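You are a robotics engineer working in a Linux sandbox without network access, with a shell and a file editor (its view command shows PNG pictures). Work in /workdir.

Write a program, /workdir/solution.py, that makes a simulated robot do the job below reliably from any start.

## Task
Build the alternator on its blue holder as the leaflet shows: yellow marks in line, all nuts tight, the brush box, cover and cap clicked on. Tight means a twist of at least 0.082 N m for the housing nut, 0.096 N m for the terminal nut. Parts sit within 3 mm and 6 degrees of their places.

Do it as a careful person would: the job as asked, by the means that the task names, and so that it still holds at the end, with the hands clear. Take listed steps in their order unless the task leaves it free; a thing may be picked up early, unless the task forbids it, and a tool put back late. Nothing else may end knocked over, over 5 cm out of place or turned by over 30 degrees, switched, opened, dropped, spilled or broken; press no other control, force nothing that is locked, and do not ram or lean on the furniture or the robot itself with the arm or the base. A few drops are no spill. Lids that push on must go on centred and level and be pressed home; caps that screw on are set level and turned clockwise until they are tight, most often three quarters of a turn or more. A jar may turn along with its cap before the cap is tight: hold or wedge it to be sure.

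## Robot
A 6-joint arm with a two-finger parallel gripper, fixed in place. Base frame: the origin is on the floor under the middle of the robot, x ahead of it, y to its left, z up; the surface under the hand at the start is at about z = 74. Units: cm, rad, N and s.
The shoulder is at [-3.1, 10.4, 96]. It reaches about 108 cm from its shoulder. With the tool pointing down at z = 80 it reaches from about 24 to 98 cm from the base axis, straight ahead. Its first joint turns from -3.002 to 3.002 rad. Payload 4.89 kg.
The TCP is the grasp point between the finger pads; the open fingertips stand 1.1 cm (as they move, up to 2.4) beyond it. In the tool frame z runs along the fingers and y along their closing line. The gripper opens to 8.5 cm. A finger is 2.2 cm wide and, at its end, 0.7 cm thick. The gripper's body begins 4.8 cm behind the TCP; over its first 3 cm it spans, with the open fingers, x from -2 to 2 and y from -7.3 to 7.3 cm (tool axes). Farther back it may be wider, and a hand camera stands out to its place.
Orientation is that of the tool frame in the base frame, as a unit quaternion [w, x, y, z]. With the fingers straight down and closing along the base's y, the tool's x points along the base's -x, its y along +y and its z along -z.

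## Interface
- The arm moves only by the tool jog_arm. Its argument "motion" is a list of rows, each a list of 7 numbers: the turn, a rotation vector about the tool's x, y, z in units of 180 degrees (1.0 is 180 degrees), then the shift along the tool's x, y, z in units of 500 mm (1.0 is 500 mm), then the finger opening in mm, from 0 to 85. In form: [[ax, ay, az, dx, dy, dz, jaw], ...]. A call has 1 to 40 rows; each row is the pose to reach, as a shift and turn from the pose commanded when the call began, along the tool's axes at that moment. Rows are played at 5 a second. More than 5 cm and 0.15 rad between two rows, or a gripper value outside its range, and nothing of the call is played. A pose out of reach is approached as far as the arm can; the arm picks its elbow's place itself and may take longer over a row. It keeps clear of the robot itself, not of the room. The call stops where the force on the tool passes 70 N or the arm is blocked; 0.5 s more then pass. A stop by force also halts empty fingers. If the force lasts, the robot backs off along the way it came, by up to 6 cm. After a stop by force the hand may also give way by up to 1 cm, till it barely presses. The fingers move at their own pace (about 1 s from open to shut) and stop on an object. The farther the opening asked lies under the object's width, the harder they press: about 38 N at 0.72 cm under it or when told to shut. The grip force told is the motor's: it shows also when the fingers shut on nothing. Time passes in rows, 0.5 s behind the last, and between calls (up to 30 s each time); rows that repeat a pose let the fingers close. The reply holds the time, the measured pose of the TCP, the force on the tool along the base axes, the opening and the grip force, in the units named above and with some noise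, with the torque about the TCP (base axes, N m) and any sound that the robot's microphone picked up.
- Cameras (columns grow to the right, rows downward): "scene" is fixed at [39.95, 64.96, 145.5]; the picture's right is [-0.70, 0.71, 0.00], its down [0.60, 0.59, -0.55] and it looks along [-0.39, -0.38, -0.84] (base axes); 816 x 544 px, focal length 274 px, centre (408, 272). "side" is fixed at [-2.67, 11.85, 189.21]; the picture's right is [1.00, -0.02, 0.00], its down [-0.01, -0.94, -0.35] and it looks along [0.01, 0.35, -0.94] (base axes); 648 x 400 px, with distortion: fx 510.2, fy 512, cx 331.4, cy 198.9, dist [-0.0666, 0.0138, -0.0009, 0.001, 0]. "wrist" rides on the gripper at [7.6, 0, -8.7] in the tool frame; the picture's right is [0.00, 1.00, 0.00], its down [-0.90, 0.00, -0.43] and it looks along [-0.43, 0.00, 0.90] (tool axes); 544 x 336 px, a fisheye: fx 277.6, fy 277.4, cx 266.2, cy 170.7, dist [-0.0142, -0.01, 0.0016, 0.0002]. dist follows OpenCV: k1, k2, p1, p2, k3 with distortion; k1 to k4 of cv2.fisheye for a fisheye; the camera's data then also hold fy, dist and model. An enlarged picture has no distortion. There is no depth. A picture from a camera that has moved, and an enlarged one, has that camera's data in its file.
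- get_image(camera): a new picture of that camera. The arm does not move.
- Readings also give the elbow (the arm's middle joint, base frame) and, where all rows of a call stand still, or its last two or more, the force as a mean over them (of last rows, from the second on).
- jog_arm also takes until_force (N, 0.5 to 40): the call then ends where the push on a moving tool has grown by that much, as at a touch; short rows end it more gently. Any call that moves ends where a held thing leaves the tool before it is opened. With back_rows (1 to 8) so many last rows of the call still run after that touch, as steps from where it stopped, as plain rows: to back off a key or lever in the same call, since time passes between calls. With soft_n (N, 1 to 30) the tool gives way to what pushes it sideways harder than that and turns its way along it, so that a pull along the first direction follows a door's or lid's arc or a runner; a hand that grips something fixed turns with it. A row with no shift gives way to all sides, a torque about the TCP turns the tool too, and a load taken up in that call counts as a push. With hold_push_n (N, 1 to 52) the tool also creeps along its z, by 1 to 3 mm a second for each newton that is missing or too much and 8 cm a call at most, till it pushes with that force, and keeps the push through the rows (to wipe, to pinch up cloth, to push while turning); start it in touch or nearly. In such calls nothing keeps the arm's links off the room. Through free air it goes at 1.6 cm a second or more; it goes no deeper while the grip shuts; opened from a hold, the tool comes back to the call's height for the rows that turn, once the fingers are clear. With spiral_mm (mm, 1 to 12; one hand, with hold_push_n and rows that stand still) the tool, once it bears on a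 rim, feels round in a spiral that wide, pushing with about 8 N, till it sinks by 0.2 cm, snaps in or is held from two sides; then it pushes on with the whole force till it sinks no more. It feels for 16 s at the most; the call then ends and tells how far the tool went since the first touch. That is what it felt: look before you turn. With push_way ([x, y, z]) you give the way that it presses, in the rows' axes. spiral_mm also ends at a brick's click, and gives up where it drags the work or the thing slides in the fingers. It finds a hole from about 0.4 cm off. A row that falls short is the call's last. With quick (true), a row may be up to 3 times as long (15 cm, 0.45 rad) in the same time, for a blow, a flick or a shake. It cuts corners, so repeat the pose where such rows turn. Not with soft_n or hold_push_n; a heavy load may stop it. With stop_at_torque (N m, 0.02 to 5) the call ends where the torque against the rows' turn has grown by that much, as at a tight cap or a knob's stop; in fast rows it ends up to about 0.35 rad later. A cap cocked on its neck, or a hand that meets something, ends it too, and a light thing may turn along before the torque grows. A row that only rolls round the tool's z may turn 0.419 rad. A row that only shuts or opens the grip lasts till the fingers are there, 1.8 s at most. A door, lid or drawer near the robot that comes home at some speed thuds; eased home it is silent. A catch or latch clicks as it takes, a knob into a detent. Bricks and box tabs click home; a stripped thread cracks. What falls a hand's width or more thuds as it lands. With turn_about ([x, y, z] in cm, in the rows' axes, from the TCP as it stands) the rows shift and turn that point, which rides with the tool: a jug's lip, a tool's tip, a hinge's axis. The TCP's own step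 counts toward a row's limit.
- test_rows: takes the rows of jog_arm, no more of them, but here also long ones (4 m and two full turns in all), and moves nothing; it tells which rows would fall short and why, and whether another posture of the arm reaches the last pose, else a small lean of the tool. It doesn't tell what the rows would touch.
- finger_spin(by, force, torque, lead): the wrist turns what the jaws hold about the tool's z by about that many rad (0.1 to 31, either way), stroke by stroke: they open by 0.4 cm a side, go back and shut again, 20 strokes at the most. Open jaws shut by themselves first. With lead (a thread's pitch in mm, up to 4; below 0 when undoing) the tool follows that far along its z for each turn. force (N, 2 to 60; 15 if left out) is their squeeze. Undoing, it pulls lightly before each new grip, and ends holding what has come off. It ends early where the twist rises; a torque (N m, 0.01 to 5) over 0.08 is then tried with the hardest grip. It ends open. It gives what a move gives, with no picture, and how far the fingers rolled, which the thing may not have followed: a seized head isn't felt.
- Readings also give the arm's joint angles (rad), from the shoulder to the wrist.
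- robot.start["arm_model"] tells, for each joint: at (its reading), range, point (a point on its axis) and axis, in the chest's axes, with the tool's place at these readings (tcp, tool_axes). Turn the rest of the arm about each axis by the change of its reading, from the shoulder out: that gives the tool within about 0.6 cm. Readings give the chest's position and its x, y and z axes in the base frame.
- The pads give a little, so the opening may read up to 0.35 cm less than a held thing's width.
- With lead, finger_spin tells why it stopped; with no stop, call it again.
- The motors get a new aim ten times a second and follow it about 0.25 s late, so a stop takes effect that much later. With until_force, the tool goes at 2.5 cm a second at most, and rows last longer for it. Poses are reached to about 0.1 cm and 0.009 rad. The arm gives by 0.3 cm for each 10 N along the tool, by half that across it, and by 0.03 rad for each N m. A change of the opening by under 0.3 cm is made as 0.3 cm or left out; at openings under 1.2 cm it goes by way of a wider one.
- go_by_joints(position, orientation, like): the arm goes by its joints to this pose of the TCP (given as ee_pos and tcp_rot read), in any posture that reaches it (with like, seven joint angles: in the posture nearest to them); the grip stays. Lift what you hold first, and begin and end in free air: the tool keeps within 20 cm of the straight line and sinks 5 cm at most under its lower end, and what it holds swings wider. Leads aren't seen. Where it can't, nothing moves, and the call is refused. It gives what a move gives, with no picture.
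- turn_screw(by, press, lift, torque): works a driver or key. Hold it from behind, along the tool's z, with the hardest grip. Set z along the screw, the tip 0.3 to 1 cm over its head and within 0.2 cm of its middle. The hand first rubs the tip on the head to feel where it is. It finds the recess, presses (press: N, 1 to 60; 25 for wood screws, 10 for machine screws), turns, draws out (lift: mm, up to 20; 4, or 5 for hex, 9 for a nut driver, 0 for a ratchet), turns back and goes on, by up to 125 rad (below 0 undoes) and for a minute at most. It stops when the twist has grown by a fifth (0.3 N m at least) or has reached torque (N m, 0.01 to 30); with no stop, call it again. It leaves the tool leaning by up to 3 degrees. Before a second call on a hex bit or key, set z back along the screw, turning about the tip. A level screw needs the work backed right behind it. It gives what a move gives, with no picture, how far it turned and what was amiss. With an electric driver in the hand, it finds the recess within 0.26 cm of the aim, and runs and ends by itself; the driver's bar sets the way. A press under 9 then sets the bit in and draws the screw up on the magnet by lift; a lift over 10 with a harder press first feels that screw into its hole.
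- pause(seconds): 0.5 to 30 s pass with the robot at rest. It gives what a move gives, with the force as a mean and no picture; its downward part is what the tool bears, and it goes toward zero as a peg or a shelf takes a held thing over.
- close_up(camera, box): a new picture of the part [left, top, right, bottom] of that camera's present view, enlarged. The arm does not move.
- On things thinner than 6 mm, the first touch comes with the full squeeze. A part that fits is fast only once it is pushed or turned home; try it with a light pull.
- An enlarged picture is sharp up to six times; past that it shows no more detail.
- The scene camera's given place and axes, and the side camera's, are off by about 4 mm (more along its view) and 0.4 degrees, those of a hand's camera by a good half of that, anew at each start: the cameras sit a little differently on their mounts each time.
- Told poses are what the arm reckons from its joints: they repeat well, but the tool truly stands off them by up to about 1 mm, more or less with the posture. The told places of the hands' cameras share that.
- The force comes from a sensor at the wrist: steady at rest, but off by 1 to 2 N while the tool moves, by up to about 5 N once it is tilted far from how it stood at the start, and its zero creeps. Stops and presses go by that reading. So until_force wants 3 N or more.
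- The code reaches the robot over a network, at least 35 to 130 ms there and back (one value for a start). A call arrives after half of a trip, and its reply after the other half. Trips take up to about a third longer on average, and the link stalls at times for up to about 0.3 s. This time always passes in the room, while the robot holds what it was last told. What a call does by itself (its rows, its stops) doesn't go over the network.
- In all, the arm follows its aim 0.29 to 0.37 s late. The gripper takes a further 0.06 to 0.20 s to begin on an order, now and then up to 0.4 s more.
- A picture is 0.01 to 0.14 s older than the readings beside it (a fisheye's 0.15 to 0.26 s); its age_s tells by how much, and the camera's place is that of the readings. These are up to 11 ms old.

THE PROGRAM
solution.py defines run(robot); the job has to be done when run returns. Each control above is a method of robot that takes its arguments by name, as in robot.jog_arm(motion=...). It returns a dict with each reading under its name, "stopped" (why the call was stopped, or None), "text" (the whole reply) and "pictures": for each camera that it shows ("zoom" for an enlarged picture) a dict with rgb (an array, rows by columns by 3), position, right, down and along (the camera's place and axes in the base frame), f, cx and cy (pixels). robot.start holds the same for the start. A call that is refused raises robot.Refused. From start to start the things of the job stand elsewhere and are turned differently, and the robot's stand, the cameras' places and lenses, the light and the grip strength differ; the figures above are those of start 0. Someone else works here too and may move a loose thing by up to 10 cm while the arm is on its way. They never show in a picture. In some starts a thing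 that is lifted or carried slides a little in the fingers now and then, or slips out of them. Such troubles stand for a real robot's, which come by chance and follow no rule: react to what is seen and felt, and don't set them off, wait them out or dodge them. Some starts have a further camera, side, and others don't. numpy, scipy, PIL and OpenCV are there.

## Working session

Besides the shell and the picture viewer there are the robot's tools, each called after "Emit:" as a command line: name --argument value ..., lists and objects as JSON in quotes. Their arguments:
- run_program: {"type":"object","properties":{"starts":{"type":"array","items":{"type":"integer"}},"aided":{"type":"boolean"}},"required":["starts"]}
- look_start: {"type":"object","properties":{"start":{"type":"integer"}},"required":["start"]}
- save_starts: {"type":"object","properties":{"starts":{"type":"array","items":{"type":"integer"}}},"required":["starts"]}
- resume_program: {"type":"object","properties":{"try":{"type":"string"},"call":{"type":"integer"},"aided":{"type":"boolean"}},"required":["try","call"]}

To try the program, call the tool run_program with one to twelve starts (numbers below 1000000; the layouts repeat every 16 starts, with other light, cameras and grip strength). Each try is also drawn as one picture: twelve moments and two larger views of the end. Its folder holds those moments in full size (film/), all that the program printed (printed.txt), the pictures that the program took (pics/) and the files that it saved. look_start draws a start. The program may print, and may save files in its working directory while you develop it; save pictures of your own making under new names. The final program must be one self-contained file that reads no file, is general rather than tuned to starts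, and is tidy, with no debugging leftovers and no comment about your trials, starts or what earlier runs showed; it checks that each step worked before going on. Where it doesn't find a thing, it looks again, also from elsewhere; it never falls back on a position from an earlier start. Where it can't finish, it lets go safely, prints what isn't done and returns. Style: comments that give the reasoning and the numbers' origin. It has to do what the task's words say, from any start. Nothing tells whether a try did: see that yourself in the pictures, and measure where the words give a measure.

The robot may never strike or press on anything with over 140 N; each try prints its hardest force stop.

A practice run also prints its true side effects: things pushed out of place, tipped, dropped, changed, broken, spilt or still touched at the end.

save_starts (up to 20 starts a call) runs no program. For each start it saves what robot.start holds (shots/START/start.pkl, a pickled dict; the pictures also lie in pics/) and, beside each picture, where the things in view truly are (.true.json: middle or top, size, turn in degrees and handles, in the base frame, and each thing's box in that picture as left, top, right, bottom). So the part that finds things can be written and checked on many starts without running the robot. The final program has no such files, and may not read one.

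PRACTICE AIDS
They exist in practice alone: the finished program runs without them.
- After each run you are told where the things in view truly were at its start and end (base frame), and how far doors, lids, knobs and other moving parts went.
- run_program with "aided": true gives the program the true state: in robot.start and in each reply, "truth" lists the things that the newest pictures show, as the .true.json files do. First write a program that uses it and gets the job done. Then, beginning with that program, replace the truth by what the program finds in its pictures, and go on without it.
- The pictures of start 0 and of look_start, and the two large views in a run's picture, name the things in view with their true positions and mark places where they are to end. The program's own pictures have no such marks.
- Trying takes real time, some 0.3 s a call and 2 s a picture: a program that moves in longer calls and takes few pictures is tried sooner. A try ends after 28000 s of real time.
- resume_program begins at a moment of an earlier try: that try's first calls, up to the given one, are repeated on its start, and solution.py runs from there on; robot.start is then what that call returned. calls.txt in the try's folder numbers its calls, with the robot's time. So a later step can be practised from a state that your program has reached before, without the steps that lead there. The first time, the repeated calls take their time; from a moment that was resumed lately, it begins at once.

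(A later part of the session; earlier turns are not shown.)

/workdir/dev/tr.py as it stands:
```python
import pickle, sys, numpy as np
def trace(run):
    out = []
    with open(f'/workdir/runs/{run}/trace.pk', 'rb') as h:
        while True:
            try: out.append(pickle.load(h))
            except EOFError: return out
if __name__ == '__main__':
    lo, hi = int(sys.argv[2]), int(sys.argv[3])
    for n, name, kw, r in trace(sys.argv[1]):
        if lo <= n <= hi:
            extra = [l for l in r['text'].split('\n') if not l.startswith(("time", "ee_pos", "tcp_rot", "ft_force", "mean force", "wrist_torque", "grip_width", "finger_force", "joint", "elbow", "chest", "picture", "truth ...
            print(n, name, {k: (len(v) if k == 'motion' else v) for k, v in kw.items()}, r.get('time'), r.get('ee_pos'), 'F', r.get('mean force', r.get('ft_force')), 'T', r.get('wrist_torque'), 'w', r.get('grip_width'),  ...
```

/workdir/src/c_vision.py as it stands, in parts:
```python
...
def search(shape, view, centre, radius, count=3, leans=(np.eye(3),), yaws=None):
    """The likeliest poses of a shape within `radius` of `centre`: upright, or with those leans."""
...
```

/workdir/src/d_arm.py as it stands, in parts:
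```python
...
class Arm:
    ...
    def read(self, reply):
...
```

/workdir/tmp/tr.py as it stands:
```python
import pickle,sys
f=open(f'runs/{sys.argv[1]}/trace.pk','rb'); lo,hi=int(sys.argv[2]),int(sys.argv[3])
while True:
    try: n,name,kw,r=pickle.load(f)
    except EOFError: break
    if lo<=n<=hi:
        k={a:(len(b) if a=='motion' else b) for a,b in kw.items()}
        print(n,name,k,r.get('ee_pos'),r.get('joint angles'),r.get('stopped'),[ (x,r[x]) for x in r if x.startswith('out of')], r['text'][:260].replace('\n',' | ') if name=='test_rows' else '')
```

Emit:
run_program --starts '[64,65,66,67,68,69,70,71]' --aided true

```text
start 64: the program ran to its end; ended at 734 s after 386 calls; force stops 0; side effects: none; picture: runs/045_start64/film.png
truly, at the start (base frame, cm): drive end housing middle [1.6, 38.5, 78.9], turned 67.0 degrees; large bearing middle [8.3, 68.2, 74.5], turned 77.0 degrees; wound stator middle [-17.7, 52.4, 76.2], turned 0.0 degrees; small rotor middle [-31.0, 52.9, 80.9], turned -44.0 degrees; small bearing middle [33.8, 35.9, 74.4], turned 52.0 degrees; bearing sleeve middle [-11.9, 36.3, 74.5], turned 49.0 degrees; slip ring housing middle [-37.2, 73.3, 79.0], turned -137.0 degrees; small rectifier middle [28.1, 54.9, 75.0], turned -149.0 degrees; blue regulator middle [15.6, 44.1, 75.0], turned 48.0 degrees; terminal bush middle [12.7, 58.7, 75.2], turned -32.0 degrees; housing nut middle [17.0, 33.1, 74.5], turned 56.0 degrees; housing nut middle [15.8, 50.9, 74.5], turned 43.0 degrees; housing nut middle [35.4, 74.1, 74.5], turned -45.0 degrees; housing nut middle [25.9, 47.2, 74.5], turned -178.0 degrees; brush box middle [37.9, 61.5, 75.0], turned -144.0 degrees; end cover middle [32.4, 83.1, 76.3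], turned 171.0 degrees
truly, at the end (base frame, cm): drive end housing middle [2.8, 56.7, 82.5], turned 0.0 degrees; large bearing middle [2.6, 56.8, 78.6], turned 73.0 degrees; wound stator middle [2.5, 56.8, 81.8], turned -12.0 degrees; small rotor middle [-10.2, 58.2, 77.8], turned -84.0 degrees; small bearing middle [33.8, 35.9, 74.4], turned 52.0 degrees; bearing sleeve middle [-11.9, 36.3, 74.5], turned 49.0 degrees; slip ring housing middle [-37.2, 73.3, 79.0], turned -137.0 degrees; small rectifier middle [28.1, 54.9, 75.0], turned -149.0 degrees; blue regulator middle [15.6, 44.1, 75.0], turned 48.0 degrees; terminal bush middle [20.4, 64.9, 75.2], turned -36.0 degrees; housing nut middle [17.0, 33.1, 74.5], turned 56.0 degrees; housing nut middle [15.8, 50.9, 74.5], turned 43.0 degrees; housing nut middle [35.4, 74.1, 74.5], turned -45.0 degrees; housing nut middle [25.9, 47.2, 74.5], turned -178.0 degrees; brush box middle [37.9, 61.5, 75.0], turned -144.0 degrees; end cover middle [32.4, 83.1, 76.3], turned 171.0 degrees
Trying again: dropped on purpose.
Done: drive end housing.
Trying again: dropped on purpose.
Trying again: the fingers did not get the large bearing.
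Trying again: the large bearing is not where it was.
Done: large bearing.
Trying again: dropped on purpose.
Done: stator.
Trying again: dropped on purpose.
Trying again: the fingers cannot get at what seems to be the rotor.
Trying again: the fingers cannot get at what seems to be the rotor.
Trying again: the rotor is not where it was.
Trying again: the rotor is not where it was.
Trying again: the rotor is not where it was.
Trying again: the rotor is not where it was.
Stopped, as the rotor would not go in.

start 65: the program ran to its end; ended at 620 s after 323 calls; force stops 0; side effects: alt stator on the floor; picture: runs/045_start65/film.png
truly, at the start (base frame, cm): drive end housing middle [26.1, 37.8, 78.9], turned -61.0 degrees; large bearing middle [77.8, 34.5, 74.5], turned 165.0 degrees; wound stator middle [26.2, 65.4, 76.2], turned -69.0 degrees; small rotor middle [41.7, 55.2, 80.9], turned -100.0 degrees; small bearing middle [46.7, 13.6, 74.4], turned 80.0 degrees; bearing sleeve middle [35.5, 44.7, 74.5], turned 162.0 degrees; slip ring housing middle [2.7, 60.9, 79.0], turned -108.0 degrees; small rectifier middle [65.0, 36.6, 75.0], turned 162.0 degrees; blue regulator middle [52.9, 57.1, 75.0], turned -38.0 degrees; terminal bush middle [60.9, 19.6, 75.2], turned -132.0 degrees; housing nut middle [60.1, 25.6, 74.5], turned 150.0 degrees; housing nut middle [89.8, 18.7, 74.5], turned -126.0 degrees; housing nut middle [33.8, 29.0, 74.5], turned 71.0 degrees; housing nut middle [66.9, 26.5, 74.5], turned -65.0 degrees; brush box middle [46.8, 33.3, 75.0], turned 112.0 degrees; end cover middle [75.9, 17.7, 76.3], turned 38.0 degrees
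truly, at the end (base frame, cm): drive end housing middle [49.1, 45.2, 82.5], turned -45.0 degrees; large bearing middle [48.9, 45.4, 78.6], turned 121.0 degrees; wound stator middle [-53.9, 174.0, 5.0], turned 28.0 degrees; small rotor middle [54.8, 0.1, 80.9], turned -156.0 degrees; small bearing middle [46.7, 13.6, 74.4], turned 80.0 degrees; bearing sleeve middle [37.4, 56.6, 74.5], turned 165.0 degrees; slip ring housing middle [2.7, 60.9, 79.0], turned -108.0 degrees; small rectifier middle [60.4, 33.0, 75.0], turned 155.0 degrees; blue regulator middle [33.5, 55.3, 75.0], turned -26.0 degrees; terminal bush middle [60.9, 19.6, 75.2], turned -132.0 degrees; housing nut middle [60.1, 25.6, 74.5], turned 150.0 degrees; housing nut middle [89.8, 18.7, 74.5], turned -126.0 degrees; housing nut middle [33.8, 29.0, 74.5], turned 71.0 degrees; housing nut middle [66.9, 26.5, 74.5], turned -65.0 degrees; brush box middle [46.8, 33.3, 75.0], turned 112.0 degrees; end cover middle [75.9, 17.7, 76.3], turned 38.0 degrees
Trying again: dropped on purpose.
Done: drive end housing.
Trying again: dropped on purpose.
Done: large bearing.
Trying again: dropped on purpose.
Stopped, as the stator was not found.

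start 66: the program ran to its end; ended at 604 s after 365 calls; force stops 7, the hardest at 80 N; side effects: alt rotor is still touched; picture: runs/045_start66/film.png
truly, at the start (base frame, cm): drive end housing middle [59.1, 10.2, 78.9], turned -90.0 degrees; large bearing middle [40.2, -21.8, 74.5], turned -29.0 degrees; wound stator middle [40.2, 26.9, 76.2], turned 24.0 degrees; small rotor middle [35.2, 8.5, 80.9], turned -75.0 degrees; small bearing middle [39.8, -55.0, 74.4], turned -4.0 degrees; bearing sleeve middle [43.7, -49.7, 74.5], turned -14.0 degrees; slip ring housing middle [65.0, 29.8, 79.0], turned -23.0 degrees; small rectifier middle [47.5, -10.3, 75.0], turned 33.0 degrees; blue regulator middle [54.6, -32.5, 75.0], turned 150.0 degrees; terminal bush middle [61.6, -47.3, 75.2], turned -161.0 degrees; housing nut middle [58.2, -42.2, 74.5], turned -150.0 degrees; housing nut middle [49.2, -18.4, 74.5], turned -175.0 degrees; housing nut middle [50.1, -37.3, 74.5], turned -168.0 degrees; housing nut middle [63.3, -34.5, 74.5], turned -102.0 degrees; brush box middle [46.0, -28.4, 75.0], turned 123.0 degrees; end cover middle [78.6, -41.2, 76.3], turned -96.0 degrees
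truly, at the end (base frame, cm): drive end housing middle [61.7, -12.8, 82.5], turned -90.0 degrees; large bearing middle [61.7, -12.5, 78.6], turned -30.0 degrees; wound stator middle [61.7, -12.5, 81.8], turned 17.0 degrees; small rotor middle [56.3, 7.3, 87.3], turned -89.0 degrees; small bearing middle [39.8, -55.0, 74.4], turned -4.0 degrees; bearing sleeve middle [43.7, -49.7, 74.5], turned -14.0 degrees; slip ring housing middle [65.0, 29.8, 79.0], turned -23.0 degrees; small rectifier middle [34.0, -32.3, 75.0], turned -2.0 degrees; blue regulator middle [54.6, -32.5, 75.0], turned 150.0 degrees; terminal bush middle [61.6, -47.3, 75.2], turned -161.0 degrees; housing nut middle [58.2, -42.2, 74.5], turned -150.0 degrees; housing nut middle [49.1, -18.3, 74.5], turned -175.0 degrees; housing nut middle [50.1, -37.3, 74.5], turned -168.0 degrees; housing nut middle [63.3, -34.5, 74.5], turned -102.0 degrees; brush box middle [46.0, -28.4, 75.0], turned 123.0 degrees; end cover middle [78.6, -41.2, 76.3], turned -96.0 degrees
Trying again: dropped on purpose.
Done: drive end housing.
Trying again: dropped on purpose.
Trying again: the arm did not get through: stopped in row 6: the held thing left the tool; the commanded pose is now the measured one.
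Done: large bearing.
Trying again: dropped on purpose.
Done: stator.
Trying again: dropped on purpose.
Trying again: the arm did not get through: stopped in row 8: the force on the tool passed its limit at 70 N (the readings are from after the stop); the commanded pose is now the measured one.
Trying again: the arm did not get through: stopped in row 5: the force on the tool passed its limit at 70 N (the readings are from after the stop); the commanded pose is now the measured one.
Trying again: the arm did not get through: stopped in row 4: the force on the tool passed its limit at 70 N (the readings are from after the stop); the commanded pose is now the measured one.
Trying again: the arm did not get through: stopped in row 4: the force on the tool passed its limit at 70 N (the readings are from after the stop); the commanded pose is now the measured one.
Trying again: the arm did not get through: stopped in row 4: the force on the tool passed its limit at 70 N (the readings are from after the stop); the commanded pose is now the measured one.
Trying again: the arm did not get through: stopped in row 5: the force on the tool passed its limit at 76 N (the readings are from after the stop); the commanded pose is now the measured one.
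Stopped, as the rotor would not go in.

start 67: the program ran to its end; ended at 2233 s after 1286 calls; force stops 0; side effects: none; picture: runs/045_start67/film.png
truly, at the start (base frame, cm): drive end housing middle [41.0, 7.2, 78.9], turned -125.0 degrees; large bearing middle [58.8, 15.8, 74.5], turned 174.0 degrees; wound stator middle [42.8, 42.3, 76.2], turned 11.0 degrees; small rotor middle [69.2, 11.8, 81.2], turned -123.0 degrees; small bearing middle [73.4, -32.1, 74.4], turned 82.0 degrees; bearing sleeve middle [71.3, 2.2, 74.5], turned 101.0 degrees; slip ring housing middle [59.5, 34.9, 79.0], turned 64.0 degrees; small rectifier middle [67.5, -24.1, 75.0], turned -11.0 degrees; blue regulator middle [53.5, -35.2, 75.0], turned -155.0 degrees; terminal bush middle [54.5, -26.8, 75.2], turned -178.0 degrees; housing nut middle [35.1, -35.4, 74.5], turned -178.0 degrees; housing nut middle [71.3, -5.0, 74.5], turned 150.0 degrees; housing nut middle [63.7, -15.7, 74.5], turned -74.0 degrees; housing nut middle [43.2, -31.9, 74.5], turned 28.0 degrees; brush box middle [60.8, -35.2, 75.0], turned 156.0 degrees; end cover middle [75.3, -44.2, 76.3], turned -15.0 degrees
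truly, at the end (base frame, cm): drive end housing middle [61.7, -2.8, 82.5], turned -90.0 degrees; large bearing middle [61.7, -2.5, 78.6], turned 142.0 degrees; wound stator middle [61.8, -2.5, 81.8], turned -17.0 degrees; small rotor middle [61.7, -2.5, 81.9], turned -104.0 degrees; small bearing middle [61.8, -2.5, 85.0], turned 139.0 degrees; bearing sleeve middle [61.7, -2.5, 85.0], turned -169.0 degrees; slip ring housing middle [61.7, -2.5, 87.5], turned -89.0 degrees; small rectifier middle [63.0, -2.5, 87.1], turned -89.0 degrees; blue regulator middle [58.1, -2.6, 87.1], turned 90.0 degrees; terminal bush middle [60.4, -5.9, 89.2], turned 127.0 degrees; housing nut middle [35.1, -35.4, 74.5], turned -178.0 degrees; housing nut middle [51.4, -17.5, 74.5], turned 133.0 degrees; housing nut middle [64.7, -7.5, 75.4], turned 68.0 degrees; housing nut middle [43.2, -31.9, 74.5], turned 28.0 degrees; brush box middle [62.7, -26.6, 75.0], turned 104.0 degrees; end cover middle [61.7, -2.5, 88.4], turned -89.0 degrees
Trying again: dropped on purpose.
Done: drive end housing.
Trying again: dropped on purpose.
Done: large bearing.
Trying again: dropped on purpose.
Done: stator.
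Trying again: dropped on purpose.
Done: rotor.
Trying again: dropped on purpose.
Done: small bearing.
Trying again: dropped on purpose.
Done: sleeve.
Trying again: dropped on purpose.
Done: slip ring housing.
Trying again: dropped on purpose.
Trying again: the fingers cannot get at what seems to be the housing nut.
Trying again: the housing nut is not where it was.
Trying again: the housing nut is not where it was.
Trying again: the housing nut is not where it was.
Trying again: the housing nut is not where it was.
Trying again: the housing nut is not where it was.
Trying again: dropped on purpose.
Trying again: the fingers cannot get at what seems to be the regulator.
Trying again: the regulator is not where it was.
Done: regulator.
Trying again: dropped on purpose.
Done: rectifier.
Trying again: dropped on purpose.
Trying again: dropped on purpose.
Done: cover.
Trying again: dropped on purpose.
Trying again: the fingers did not get the bush.
Trying again: the arm did not get through: stopped in row 4: the held thing left the tool; the commanded pose is now the measured one.
Done: bush.
Trying again: dropped on purpose.
Done: terminal nut.
Trying again: dropped on purpose.
Done: cap.

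start 68: the program ran to its end; ended at 394 s after 196 calls; force stops 0; side effects: none; picture: runs/045_start68/film.png
truly, at the start (base frame, cm): drive end housing middle [26.3, 56.8, 78.9], turned -110.0 degrees; large bearing middle [35.9, 30.0, 74.5], turned 34.0 degrees; wound stator middle [8.5, 66.7, 76.2], turned 21.0 degrees; small rotor middle [43.3, 39.0, 80.9], turned 39.0 degrees; small bearing middle [34.1, 48.3, 74.4], turned 125.0 degrees; bearing sleeve middle [28.0, 40.4, 74.5], turned 32.0 degrees; slip ring housing middle [34.9, 86.1, 79.0], turned 154.0 degrees; small rectifier middle [64.6, 39.7, 75.0], turned -37.0 degrees; blue regulator middle [41.9, 21.6, 75.0], turned 125.0 degrees; terminal bush middle [33.4, 34.5, 75.2], turned 37.0 degrees; housing nut middle [72.1, 23.1, 74.5], turned 40.0 degrees; housing nut middle [50.7, 58.2, 74.5], turned 101.0 degrees; housing nut middle [51.7, 27.4, 74.5], turned 124.0 degrees; housing nut middle [58.9, 31.9, 74.5], turned 165.0 degrees; brush box middle [56.7, 14.4, 75.0], turned -92.0 degrees; end cover middle [82.9, 33.9, 76.3], turned -21.0 degrees
truly, at the end (base frame, cm): drive end housing middle [26.1, 49.6, 79.3], turned -58.0 degrees; large bearing middle [35.9, 30.0, 74.5], turned 34.0 degrees; wound stator middle [8.5, 66.7, 76.2], turned 21.0 degrees; small rotor middle [13.0, 42.0, 80.9], turned 65.0 degrees; small bearing middle [44.8, 31.5, 74.4], turned 105.0 degrees; bearing sleeve middle [28.0, 40.4, 74.5], turned 32.0 degrees; slip ring housing middle [34.9, 86.1, 79.0], turned 154.0 degrees; small rectifier middle [64.6, 39.7, 75.0], turned -37.0 degrees; blue regulator middle [41.9, 21.6, 75.0], turned 125.0 degrees; terminal bush middle [33.4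, 34.5, 75.2], turned 37.0 degrees; housing nut middle [72.1, 23.1, 74.5], turned 40.0 degrees; housing nut middle [27.8, 73.9, 74.5], turned 123.0 degrees; housing nut middle [51.7, 27.4, 74.5], turned 124.0 degrees; housing nut middle [58.9, 31.9, 74.5], turned 165.0 degrees; brush box middle [56.7, 14.4, 75.0], turned -92.0 degrees; end cover middle [82.9, 33.9, 76.3], turned -21.0 degrees
Trying again: the arm did not get through: stopped in row 6: the held thing left the tool; the commanded pose is now the measured one.
Trying again: dropped on purpose.
Stopped, as the drive end housing was not found.

start 69: the program ran to its end; ended at 386 s after 214 calls; force stops 0; side effects: none; picture: runs/045_start69/film.png
truly, at the start (base frame, cm): drive end housing middle [25.7, 49.1, 78.9], turned -112.0 degrees; large bearing middle [40.1, 43.5, 74.5], turned 120.0 degrees; wound stator middle [16.0, 65.5, 76.2], turned -136.0 degrees; small rotor middle [33.1, 66.3, 80.9], turned -34.0 degrees; small bearing middle [49.9, 35.7, 74.4], turned -69.0 degrees; bearing sleeve middle [46.4, 69.3, 74.5], turned -126.0 degrees; slip ring housing middle [23.9, 91.6, 79.0], turned 107.0 degrees; small rectifier middle [58.7, 44.7, 75.0], turned -36.0 degrees; blue regulator middle [64.4, 26.0, 75.0], turned 162.0 degrees; terminal bush middle [76.2, 52.8, 75.2], turned -62.0 degrees; housing nut middle [52.0, 40.7, 74.5], turned -141.0 degrees; housing nut middle [64.9, 50.7, 74.5], turned -14.0 degrees; housing nut middle [53.7, 31.3, 74.5], turned -29.0 degrees; housing nut middle [62.8, 54.3, 74.5], turned -51.0 degrees; brush box middle [42.1, 28.4, 75.0], turned 137.0 degrees; end cover middle [85.2, 48.2, 76.3], turned -36.0 degrees
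truly, at the end (base frame, cm): drive end housing middle [24.6, 43.1, 79.3], turned -22.0 degrees; large bearing middle [40.1, 43.5, 74.5], turned 120.0 degrees; wound stator middle [16.0, 65.5, 76.2], turned -136.0 degrees; small rotor middle [24.0, 75.1, 80.9], turned -29.0 degrees; small bearing middle [49.9, 35.7, 74.4], turned -69.0 degrees; bearing sleeve middle [46.4, 69.3, 74.5], turned -126.0 degrees; slip ring housing middle [23.9, 91.6, 79.0], turned 107.0 degrees; small rectifier middle [58.7, 44.7, 75.0], turned -36.0 degrees; blue regulator middle [64.4, 26.0, 75.0], turned 162.0 degrees; terminal bush middle [76.2, 52.8, 75.2], turned -62.0 degrees; housing nut middle [52.0, 40.7, 74.5], turned -141.0 degrees; housing nut middle [72.6, 40.7, 74.5], turned -24.0 degrees; housing nut middle [53.7, 31.3, 74.5], turned -29.0 degrees; housing nut middle [79.0, 30.1, 74.5], turned -73.0 degrees; brush box middle [42.1, 28.4, 75.0], turned 137.0 degrees; end cover middle [85.2, 48.2, 76.3], turned -36.0 degrees
Trying again: the fingers did not get the rotor.
Trying again: the rotor is not where it was.
Trying again: dropped on purpose.
Stopped, as the drive end housing was not found.

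start 70: the program ran to its end; ended at 425 s after 236 calls; force stops 0; side effects: none; picture: runs/045_start70/film.png
truly, at the start (base frame, cm): drive end housing middle [20.9, 56.2, 78.9], turned 122.0 degrees; large bearing middle [60.4, 30.1, 74.5], turned -85.0 degrees; wound stator middle [12.6, 77.4, 76.2], turned 174.0 degrees; small rotor middle [47.7, 63.5, 80.9], turned -44.0 degrees; small bearing middle [74.3, 27.9, 74.4], turned 131.0 degrees; bearing sleeve middle [58.1, 13.1, 74.5], turned 154.0 degrees; slip ring housing middle [38.1, 88.4, 79.0], turned 87.0 degrees; small rectifier middle [67.6, 43.3, 75.0], turned 53.0 degrees; blue regulator middle [49.6, 26.8, 75.0], turned -50.0 degrees; terminal bush middle [64.2, 23.6, 75.2], turned 141.0 degrees; housing nut middle [39.6, 32.8, 74.5], turned -46.0 degrees; housing nut middle [59.7, 57.3, 74.5], turned 1.0 degrees; housing nut middle [33.9, 32.9, 74.5], turned -127.0 degrees; housing nut middle [35.6, 51.2, 74.5], turned -53.0 degrees; brush box middle [38.8, 43.4, 75.0], turned -85.0 degrees; end cover middle [85.9, 29.9, 76.3], turned 129.0 degrees
truly, at the end (base frame, cm): drive end housing middle [49.1, 52.3, 82.5], turned -45.0 degrees; large bearing middle [48.9, 52.5, 78.6], turned -58.0 degrees; wound stator middle [48.9, 52.5, 81.8], turned 129.0 degrees; small rotor middle [22.5, 66.7, 77.8], turned -93.0 degrees; small bearing middle [74.3, 27.9, 74.4], turned 131.0 degrees; bearing sleeve middle [58.1, 13.1, 74.5], turned 154.0 degrees; slip ring housing middle [38.1, 88.4, 79.0], turned 87.0 degrees; small rectifier middle [67.6, 43.3, 75.0], turned 53.0 degrees; blue regulator middle [49.6, 26.8, 75.0], turned -50.0 degrees; terminal bush middle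 [64.2, 23.6, 75.2], turned 141.0 degrees; housing nut middle [39.6, 32.8, 74.5], turned -46.0 degrees; housing nut middle [33.9, 32.9, 74.5], turned -127.0 degrees; housing nut middle [35.6, 51.2, 74.5], turned -53.0 degrees; brush box middle [38.8, 43.4, 75.0], turned -85.0 degrees; end cover middle [85.9, 29.9, 76.3], turned 129.0 degrees; terminal cap middle [71.0, 12.2, 74.7], turned -64.0 degrees
Trying again: dropped on purpose.
Done: drive end housing.
Trying again: dropped on purpose.
Done: large bearing.
Trying again: dropped on purpose.
Done: stator.
Trying again: dropped on purpose.
Stopped, as the arm cannot get to the rotor.

start 71: the program ran to its end; ended at 556 s after 269 calls; force stops 0; side effects: alt stator on the floor; picture: runs/045_start71/film.png
truly, at the start (base frame, cm): drive end housing middle [39.9, 41.2, 78.9], turned -139.0 degrees; large bearing middle [59.9, 30.3, 74.5], turned -156.0 degrees; wound stator middle [30.5, 73.7, 76.2], turned -25.0 degrees; small rotor middle [57.7, 53.3, 80.9], turned -96.0 degrees; small bearing middle [70.0, 22.7, 74.4], turned -44.0 degrees; bearing sleeve middle [77.0, 24.9, 74.5], turned 55.0 degrees; slip ring housing middle [34.9, 58.1, 79.0], turned -38.0 degrees; small rectifier middle [72.3, 38.5, 75.0], turned 153.0 degrees; blue regulator middle [84.4, 24.6, 75.0], turned -38.0 degrees; terminal bush middle [61.6, 9.0, 75.2], turned 177.0 degrees; housing nut middle [80.7, 28.2, 74.5], turned 114.0 degrees; housing nut middle [48.0, 23.5, 74.5], turned -12.0 degrees; housing nut middle [65.1, 18.9, 74.5], turned -165.0 degrees; housing nut middle [69.2, 49.6, 74.5], turned 50.0 degrees; brush box middle [62.7, 0.5, 75.0], turned 81.0 degrees; end cover middle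 [95.5, 31.0, 76.3], turned 64.0 degrees
truly, at the end (base frame, cm): drive end housing middle [56.2, 45.2, 82.5], turned -45.0 degrees; large bearing middle [56.0, 45.4, 78.6], turned -127.0 degrees; wound stator middle [-168.1, 30.9, 2.2], turned -167.0 degrees; small rotor middle [21.3, 44.8, 80.9], turned -71.0 degrees; small bearing middle [70.0, 22.7, 74.4], turned -44.0 degrees; bearing sleeve middle [77.0, 24.9, 74.5], turned 55.0 degrees; slip ring housing middle [34.9, 58.1, 79.0], turned -38.0 degrees; small rectifier middle [72.3, 38.5, 75.0], turned 153.0 degrees; blue regulator middle [84.4, 24.6, 75.0], turned -38.0 degrees; terminal bush middle [61.6, 9.0, 75.2], turned 177.0 degrees; housing nut middle [80.7, 28.2, 74.5], turned 114.0 degrees; housing nut middle [48.0, 23.5, 74.5], turned -12.0 degrees; housing nut middle [65.1, 18.9, 74.5], turned -165.0 degrees; housing nut middle [69.2, 49.6, 74.5], turned 50.0 degrees; brush box middle [62.7, 0.5, 75.0], turned 81.0 degrees; end cover middle [95.5, 31.0, 76.3], turned 64.0 degrees
Trying again: the arm did not get through: stopped in row 6: the held thing left the tool; the commanded pose is now the measured one.
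Trying again: dropped on purpose.
Done: drive end housing.
Trying again: dropped on purpose.
Done: large bearing.
Trying again: dropped on purpose.
Stopped, as the stator was not found.
```

```bash
cd /workdir; python3 - <<'E'
import glob,re
for d in sorted(glob.glob('runs/0[2-4]*_start*')):
    try: L=open(d+'/printed.txt').read().splitlines()
    except: continue
    try: L2=open(d+'/log.txt').read().splitlines()
    except: L2=[]
    for i,l in enumerate(L):
        if 'held thing left' in l and 'Trying' in l:
            nxt=next((x for x in L[i:] if x.startswith('Done') or x.startswith('Stopped')),'')
            prev=next((x for x in L[:i][::-1] if 'gripped' in x),'')
            print(d[5:], re.search(r'row \d+',l).group(0), nxt[:40], '|', prev[:50])
E
```

```text
025_start0 row 6 Stopped, as the rotor was not found.  No | [147 241s] gripped rotor 1.16 [ 0.26 -0.15 -0.05] 
025_start1 row 12 Done: drive end housing. | [61 118s] gripped regulator 1.4 [-0.72 -0.2   0.07
025_start1 row 8 Done: large bearing. | [121 207s] gripped large bearing 3.47 [-0.17  0.05
030_start4 row 17 Done: drive end housing. | [42 93s] gripped rotor 1.2 [-0.14 -0.29  0.46] [ 0
030_start4 row 13 Stopped, as the large bearing was not fo | [143 240s] gripped large bearing 3.48 [-0.18 -0.52
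031_start8 row 7 Done: drive end housing. | [72 130s] gripped drive end housing 4.47 [-0.44  0
031_start8 row 10 Done: large bearing. | [113 190s] gripped large bearing 3.48 [0.35 0.77 0
032_start10 row 15 Stopped, as the fingers cannot get at th | [290 544s] gripped small bearing 2.75 [-0.05  0.24
033_start45 row 5 Done: slip ring housing. | [252 453s] gripped slip ring housing 2.95 [-0.01  
034_start32 row 12 Done: large bearing. | [96 150s] gripped large bearing 3.48 [-0.51  0.3  
034_start32 row 6 Done: cover. | [768 1432s] gripped cover 3.35 [ 0.28 -0.17  0.32]
034_start36 row 6 Done: rotor. | [173 299s] gripped rotor 1.16 [ 0.13 -0.1  -0.06] 
034_start36 row 7 Done: housing nut. | [423 810s] gripped housing nut 1.2 [0.48 0.22 0.7 
034_start36 row 6 Done: rectifier. | [719 1308s] gripped rectifier 1.68 [0.52 0.65 0.4 
034_start38 row 6 Done: drive end housing. | [75 154s] gripped drive end housing 4.49 [-0.05 -0
038_start55 row 6 Done: stator. | [84 157s] gripped large bearing 3.48 [ 0.18 -0.24 
038_start55 row 6 Done: slip ring housing. | [391 732s] gripped slip ring housing 2.96 [ 0.22 -
039_start102 row 7 Done: large bearing. | [96 184s] gripped large bearing 3.48 [0.19 0.29 0.
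039_start102 row 9 Done: stator. | [147 272s] gripped stator 1.27 [0.23 0.59 0.68] [0
039_start102 row 7 Done: rectifier. | [691 1262s] gripped rectifier 1.67 [-0.13 -0.46 -0
039_start104 row 7 Done: rectifier. | [659 1153s] gripped rectifier 1.68 [0.72 0.25 1.46
040_start115 row 6 Done: stator. | 
041_start116 row 11 Done: slip ring housing. | 
041_start116 row 5 Done: housing nut. | 
041_start119 row 5 Done: rotor. | 
041_start119 row 5 Done: rectifier. | 
041_start119 row 4 Done: cover. | 
041_start120 row 6 Done: small bearing. | 
041_start120 row 5 Done: slip ring housing. | 
041_start124 row 6 Done: stator. | 
041_start124 row 5 Done: rotor. | 
041_start124 row 5 Done: housing nut. | 
041_start127 row 7 Done: rectifier. | 
041_start127 row 7 Stopped, as the cap would not go in.  No | 
045_start66 row 6 Done: large bearing. | 
045_start67 row 4 Done: bush. | 
045_start68 row 6 Stopped, as the drive end housing was no | 
045_start71 row 6 Done: drive end housing. | 
```

```bash
cd /workdir; for s in 64 65 66 68 69 70 71; do echo "== $s"; grep -h "DROP\|TRUE" runs/045_start$s/log.txt | cut -c1-170; done
```

```text
== 64
[76 120s] DROP drive end housing row 5 of 15 at [-0.593 -6.671 12.399]
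[79 123s] TRUE [([-1.4, -13.4, 4.8], 0)]
[133 232s] DROP large bearing row 2 of 12 at [ 3.19   6.89  16.177]
[136 234s] TRUE [([5.0, 9.9, 0.4], 0)]
[207 361s] DROP stator row 6 of 14 at [-5.874 -0.446 19.919]
[210 364s] TRUE [([-24.0, -0.6, 2.1], 0)]
[262 470s] DROP rotor row 5 of 18 at [-16.418   0.703  13.758]
[265 472s] TRUE [([-12.7, 1.5, 3.7], 90)]
== 65
[82 149s] DROP drive end housing row 6 of 13 at [-1.794 -2.244 12.313]
[85 152s] TRUE [([-7.2, -11.7, 4.9], 0)]
[154 292s] DROP large bearing row 9 of 19 at [ 4.27   3.077 16.16 ]
[157 294s] TRUE [([10.0, 7.3, 0.5], 0)]
[234 454s] DROP stator row 8 of 16 at [-5.822  0.798 20.045]
[237 457s] TRUE [([-159.7, 26.2, -68.9], 77)]
== 66
[75 132s] DROP drive end housing row 7 of 14 at [-2.961  0.148 12.363]
[78 135s] TRUE [([-15.5, -1.1, 5.1], 2)]
[128 238s] DROP large bearing row 5 of 17 at [ 5.693 -9.393 16.218]
[131 240s] TRUE [([6.7, -9.9, 0.5], 0)]
[224 376s] DROP stator row 8 of 24 at [-27.067  -8.889  20.118]
[227 379s] TRUE [([-49.9, -19.2, 2.2], 180)]
[303 483s] DROP rotor row 6 of 20 at [-12.372 -10.262   9.358]
[306 486s] TRUE [([-13.2, -5.2, 3.8], 90)]
== 68
[126 238s] DROP drive end housing row 9 of 17 at [-4.13  -1.019 12.329]
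[129 240s] TRUE [([-14.1, -13.2, 5.2], 90)]
== 69
[137 222s] DROP drive end housing row 9 of 16 at [-1.379 -1.965 12.313]
[140 225s] TRUE [([-5.4, -23.8, 5.3], 90)]
== 70
[77 153s] DROP drive end housing row 2 of 31 at [-21.014 -15.377  19.56 ]
[80 155s] TRUE [([-21.8, -15.1, 4.8], 0)]
[123 223s] DROP large bearing row 5 of 17 at [ 9.844 -1.961 14.04 ]
[126 226s] TRUE [([13.0, -3.0, 0.5], 0)]
[177 321s] DROP stator row 4 of 21 at [-31.928  -2.88   18.194]
[180 324s] TRUE [([-39.0, -10.4, 2.1], 0)]
[217 389s] DROP rotor row 3 of 24 at [-30.392 -16.998   5.579]
[220 392s] TRUE [([-28.7, -8.4, 3.7], 119)]
== 71
[86 191s] DROP drive end housing row 5 of 17 at [-4.43  -6.37  11.657]
[89 193s] TRUE [([-5.5, -9.7, 5.5], 7)]
[133 300s] DROP large bearing row 4 of 14 at [ 4.832 -2.334 16.224]
[136 303s] TRUE [([12.8, -7.0, 0.4], 180)]
[193 420s] DROP stator row 8 of 20 at [-15.5     3.36   16.561]
[196 423s] TRUE [([-88.3, -20.0, -66.3], 38)]
```

```bash
cd /workdir; sed -n '/DROP rotor/,$p' runs/045_start66/log.txt | cut -c1-190; echo; sed -n '/DROP rotor/,$p' runs/045_start64/log.txt | cut -c1-190 | head -30; echo;  sed -n '/DROP rotor/,$p' runs/045_start70/log.txt | cut -c1-190
```

```text
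[303 483s] DROP rotor row 6 of 20 at [-12.372 -10.262   9.358]
[306 486s] TRUE [([-13.2, -5.2, 3.8], 90)]
[317 502s] perch0 rotor [56.222  0.954 73.968] -0.428 tilt 0.031 sup 0.65 
[325 542s] levels 0.59 0.03 1.571 [(0.15, np.float64(-0.02), 0.0), (0.15, np.float64(-0.02), 0.0), (0.15, np.float64(-0.02), 0.0), (0.15, np.float64(0.03), 1.07), (0.15, np.float64(0.03), 1.
[325 542s] perchclose0 rotor [56.264  0.98  73.916] -0.426 tilt 0.027 sup 0.54 
[329 555s] look rotor [56.311  0.887 73.951] -0.429 tilt 0.000 sup 0.53 
[333 558s] look2_1.6 rotor [56.297  0.894 73.904] -0.43 tilt 0.000 sup 0.61 
[336 565s] look rotor [56.32   0.949 73.958] -0.427 tilt 0.000 sup 0.65 
[339 568s] look2_1.6 rotor [56.312  0.944 73.943] -0.427 tilt 0.000 sup 0.60 
[342 578s] gripped rotor 1.15 [ 1.03 -0.28 -0.11] [0.04  0.002 0.018] lean 0.0
[343 578s] grip rotor [56.328  0.988 73.931] -0.439 tilt 0.000 sup 0.67 d=[0.003 0.047 0.011] r=[-0.    -0.     0.011]
[361 599s] FAILED rotor the rotor would not go in

[262 470s] DROP rotor row 5 of 18 at [-16.418   0.703  13.758]
[265 472s] TRUE [([-12.7, 1.5, 3.7], 90)]
[274 488s] perch0 rotor [-10.932  58.582  74.799] 0.096 tilt 0.157 sup 0.59 
[280 528s] levels 0.5 0.19 1.571 [(0.18, np.float64(-0.03), 0.0), (0.18, np.float64(-0.03), 0.0), (0.18, np.float64(-0.03), 0.0), (0.33, np.float64(0.63), 1.07), (0.22, np.float64(0.9), 1.07
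[280 528s] perchclose0 rotor [-11.062  58.514  74.974] 0.104 tilt 0.187 sup 0.45 
[289 546s] perch0 rotor [-10.427  58.204  73.888] 0.114 tilt 0.015 sup 0.67 
[295 576s] levels 0.64 0.03 1.571 [(0.18, np.float64(-0.12), 0.0), (0.18, np.float64(-0.12), 0.0), (0.18, np.float64(-0.12), 0.0), (0.39, np.float64(-0.01), 1.07), (0.39, np.float64(-0.01), 
[295 576s] perchclose0 rotor [-10.475  58.19   74.027] 0.115 tilt 0.029 sup 0.59 
[298 588s] look rotor [-10.425  58.335  74.039] 0.087 tilt 0.000 sup 0.52 
[301 591s] look2_1.6 rotor [-9.694 58.287 74.049] 0.113 tilt 0.000 sup 0.51 
[304 596s] look rotor [-10.464  58.44   74.039] 0.064 tilt 0.000 sup 0.41 
[307 599s] look2_1.6 rotor [-10.402  58.069  74.027] 0.138 tilt 0.000 sup 0.52 
[313 610s] search rotor 0.0 (array([-8.205, 58.395, 74.072]), 1.8725769923146703e-23)
[316 621s] look rotor [-9.317 57.63  73.954] -0.0 tilt 0.000 sup 0.20 
[319 624s] look2_1.6 rotor [-7.951 57.758 74.066] -0.043 tilt 0.000 sup 0.31 
[325 632s] search rotor 0.0 (array([-7.949, 58.365, 74.15 ]), -1.2689945786030412e-22)
[328 640s] look rotor [-9.158 57.565 74.194] -0.0 tilt 0.000 sup 0.27 
[331 643s] look2_1.1 rotor [-9.579 58.271 74.083] 0.1 tilt 0.000 sup 0.35 
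[337 651s] search rotor 0.0 (array([-8.512, 59.826, 74.088]), -1.036293142386653e-24)
[340 659s] look rotor [-6.79  60.405 74.114] -0.0 tilt 0.000 sup 0.29 
[343 662s] look2_2.1 rotor [-9.961 58.284 74.036] 0.184 tilt 0.000 sup 0.41 
[349 669s] search rotor 0.0 None
[352 682s] search rotor 0.0 None
[376 710s] search rotor 1.571 (array([-10.431,  58.5  ,  74.061]), 0.0701194596150806)
[380 726s] look rotor [-10.436  58.35   74.044] 0.083 tilt 0.000 sup 0.51 
[383 729s] look2_1.6 rotor [-10.408  58.099  74.039] 0.133 tilt 0.000 sup 0.49 
[383 729s] FAILED rotor the rotor would not go in

[217 389s] DROP rotor row 3 of 24 at [-30.392 -16.998   5.579]
[220 392s] TRUE [([-28.7, -8.4, 3.7], 119)]
[226 400s] search rotor 2.07 (array([22.287, 66.718, 74.1  ]), 0.5849365973039491)
[229 416s] look rotor [22.36  66.667 74.02 ] 0.589 tilt 0.000 sup 0.46 
[232 419s] look2_2.1 rotor [22.373 66.678 74.047] 0.588 tilt 0.000 sup 0.53 
[233 419s] FAILED rotor the arm cannot get to the rotor
```

View /workdir/runs/045_start66/film.png

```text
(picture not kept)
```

```bash
cd /workdir; cat dev/js.py; python3 dev/js.py 045_start64 4 380 0298 0301 0304 0307 0380 0383 0295 0280; cp tmp/s.png tmp/s1.png; python3 tmp/tr.py 045_start66 340 365 | cut -c1-200
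```

```text
import sys,glob,cv2,numpy as np,os
# dev/js.py run cols size pattern... : contact sheet of the v*.jpg files of a run
run=sorted(glob.glob('/workdir/runs/'+(sys.argv[1] if '_' in sys.argv[1] else f'{int(sys.argv[1]):03d}_*')))[0]; cols,size=int(sys.argv[2]),int(sys.argv[3])
fs=sorted({f for p in (sys.argv[4:] or ['']) for f in glob.glob(f'{run}/v*{p}*.jpg')})
ims=[]
for f in fs:
    im=cv2.imread(f); im=cv2.resize(im,(size,size*im.shape[0]//im.shape[1]),interpolation=cv2.INTER_AREA); im=np.pad(im,((0,max(0,size-im.shape[0])),(0,0),(0,0)))[:size]
    cv2.putText(im,os.path.basename(f)[1:-4],(3,14),0,0.45,(0,255,255),1); ims.append(im)
while len(ims)%cols: ims.append(np.zeros_like(ims[0]))
cv2.imwrite('/workdir/tmp/s.png',np.vstack([np.hstack(ims[i:i+cols]) for i in range(0,len(ims),cols)])); print(len(fs))
10
340 jog_arm {'motion': 6} [61.1, -1.25, 86.63] [-0.271, 0.328, 0.0, 1.948, 2.272, 1.566, 0.155] None [] 
341 jog_arm {'motion': 17, 'until_force': 6.0} [61.12, -1.23, 79.07] [-0.271, 0.466, 0.0, 2.004, 2.466, 1.567, 0.155] None [] 
342 jog_arm {'motion': 2} [61.13, -1.23, 79.09] [-0.265, 0.466, 0.0, 2.005, 2.473, 1.576, 0.161] None [] 
343 close_up {'camera': 'wrist', 'box': [92, 0, 440, 228]} None None None [] 
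344 jog_arm {'motion': 7} [61.11, -1.25, 86.6] [-0.267, 0.326, 0.0, 1.953, 2.283, 1.573, 0.157] None [] 
345 test_rows {'motion': 7} None None None [] every row is in reach
346 jog_arm {'motion': 8} [57.44, 7.13, 85.88] [-0.122, 0.274, 0.0, 2.051, 2.328, 1.574, 0.138] stopped in row 8: the force on the tool passed its limit at 70 N (the readings are from after the stop);
347 pause {'seconds': 1.0} [57.45, 7.14, 85.88] [-0.12, 0.276, 0.0, 2.049, 2.327, 1.574, 0.14] None [] 
348 test_rows {'motion': 4} None None None [] every row is in reach
349 jog_arm {'motion': 5} [56.88, 7.16, 85.97] [-0.12, 0.264, 0.0, 2.063, 2.33, 1.576, 0.14] stopped in row 5: the force on the tool passed its limit at 70 N (the readings are from after the stop); th
350 pause {'seconds': 1.0} [56.89, 7.16, 85.97] [-0.12, 0.264, 0.0, 2.063, 2.328, 1.576, 0.14] None [] 
351 test_rows {'motion': 4} None None None [] every row is in reach
352 jog_arm {'motion': 5} [56.87, 7.27, 85.97] [-0.119, 0.264, 0.0, 2.063, 2.328, 1.578, 0.141] stopped in row 4: the force on the tool passed its limit at 70 N (the readings are from after the stop);
353 pause {'seconds': 1.0} [56.87, 7.27, 85.97] [-0.119, 0.264, 0.0, 2.063, 2.33, 1.578, 0.141] None [] 
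354 test_rows {'motion': 4} None None None [] every row is in reach
355 jog_arm {'motion': 5} [56.83, 7.23, 85.97] [-0.12, 0.262, 0.0, 2.065, 2.328, 1.578, 0.14] stopped in row 4: the force on the tool passed its limit at 70 N (the readings are from after the stop); t
356 pause {'seconds': 1.0} [56.84, 7.23, 85.97] [-0.12, 0.262, 0.0, 2.065, 2.33, 1.578, 0.14] None [] 
357 test_rows {'motion': 4} None None None [] every row is in reach
358 jog_arm {'motion': 5} [56.87, 7.22, 85.97] [-0.12, 0.262, 0.0, 2.065, 2.332, 1.578, 0.14] stopped in row 4: the force on the tool passed its limit at 70 N (the readings are from after the stop); t
359 pause {'seconds': 1.0} [56.86, 7.23, 85.97] [-0.12, 0.262, 0.0, 2.065, 2.332, 1.578, 0.14] None [] 
360 test_rows {'motion': 4} None None None [] every row is in reach
361 jog_arm {'motion': 5} [57.82, 7.02, 85.97] [-0.122, 0.281, 0.0, 2.039, 2.323, 1.576, 0.138] stopped in row 5: the force on the tool passed its limit at 76 N (the readings are from after the stop);
362 test_rows {'motion': 4} None None None [] every row is in reach
363 jog_arm {'motion': 5} [57.68, 7.12, 85.97] [-0.119, 0.274, 0.0, 2.053, 2.342, 1.578, 0.133] stopped in row 5: the force on the tool passed its limit at 80 N (the readings are from after the stop);
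364 jog_arm {'motion': 1} [57.61, 7.18, 87.41] [-0.119, 0.248, 0.0, 2.039, 2.304, 1.58, 0.134] None [] 
365 jog_arm {'motion': 2} [57.63, 7.08, 92.33] [-0.12, 0.171, 0.0, 1.981, 2.168, 1.58, 0.133] None [] 
```

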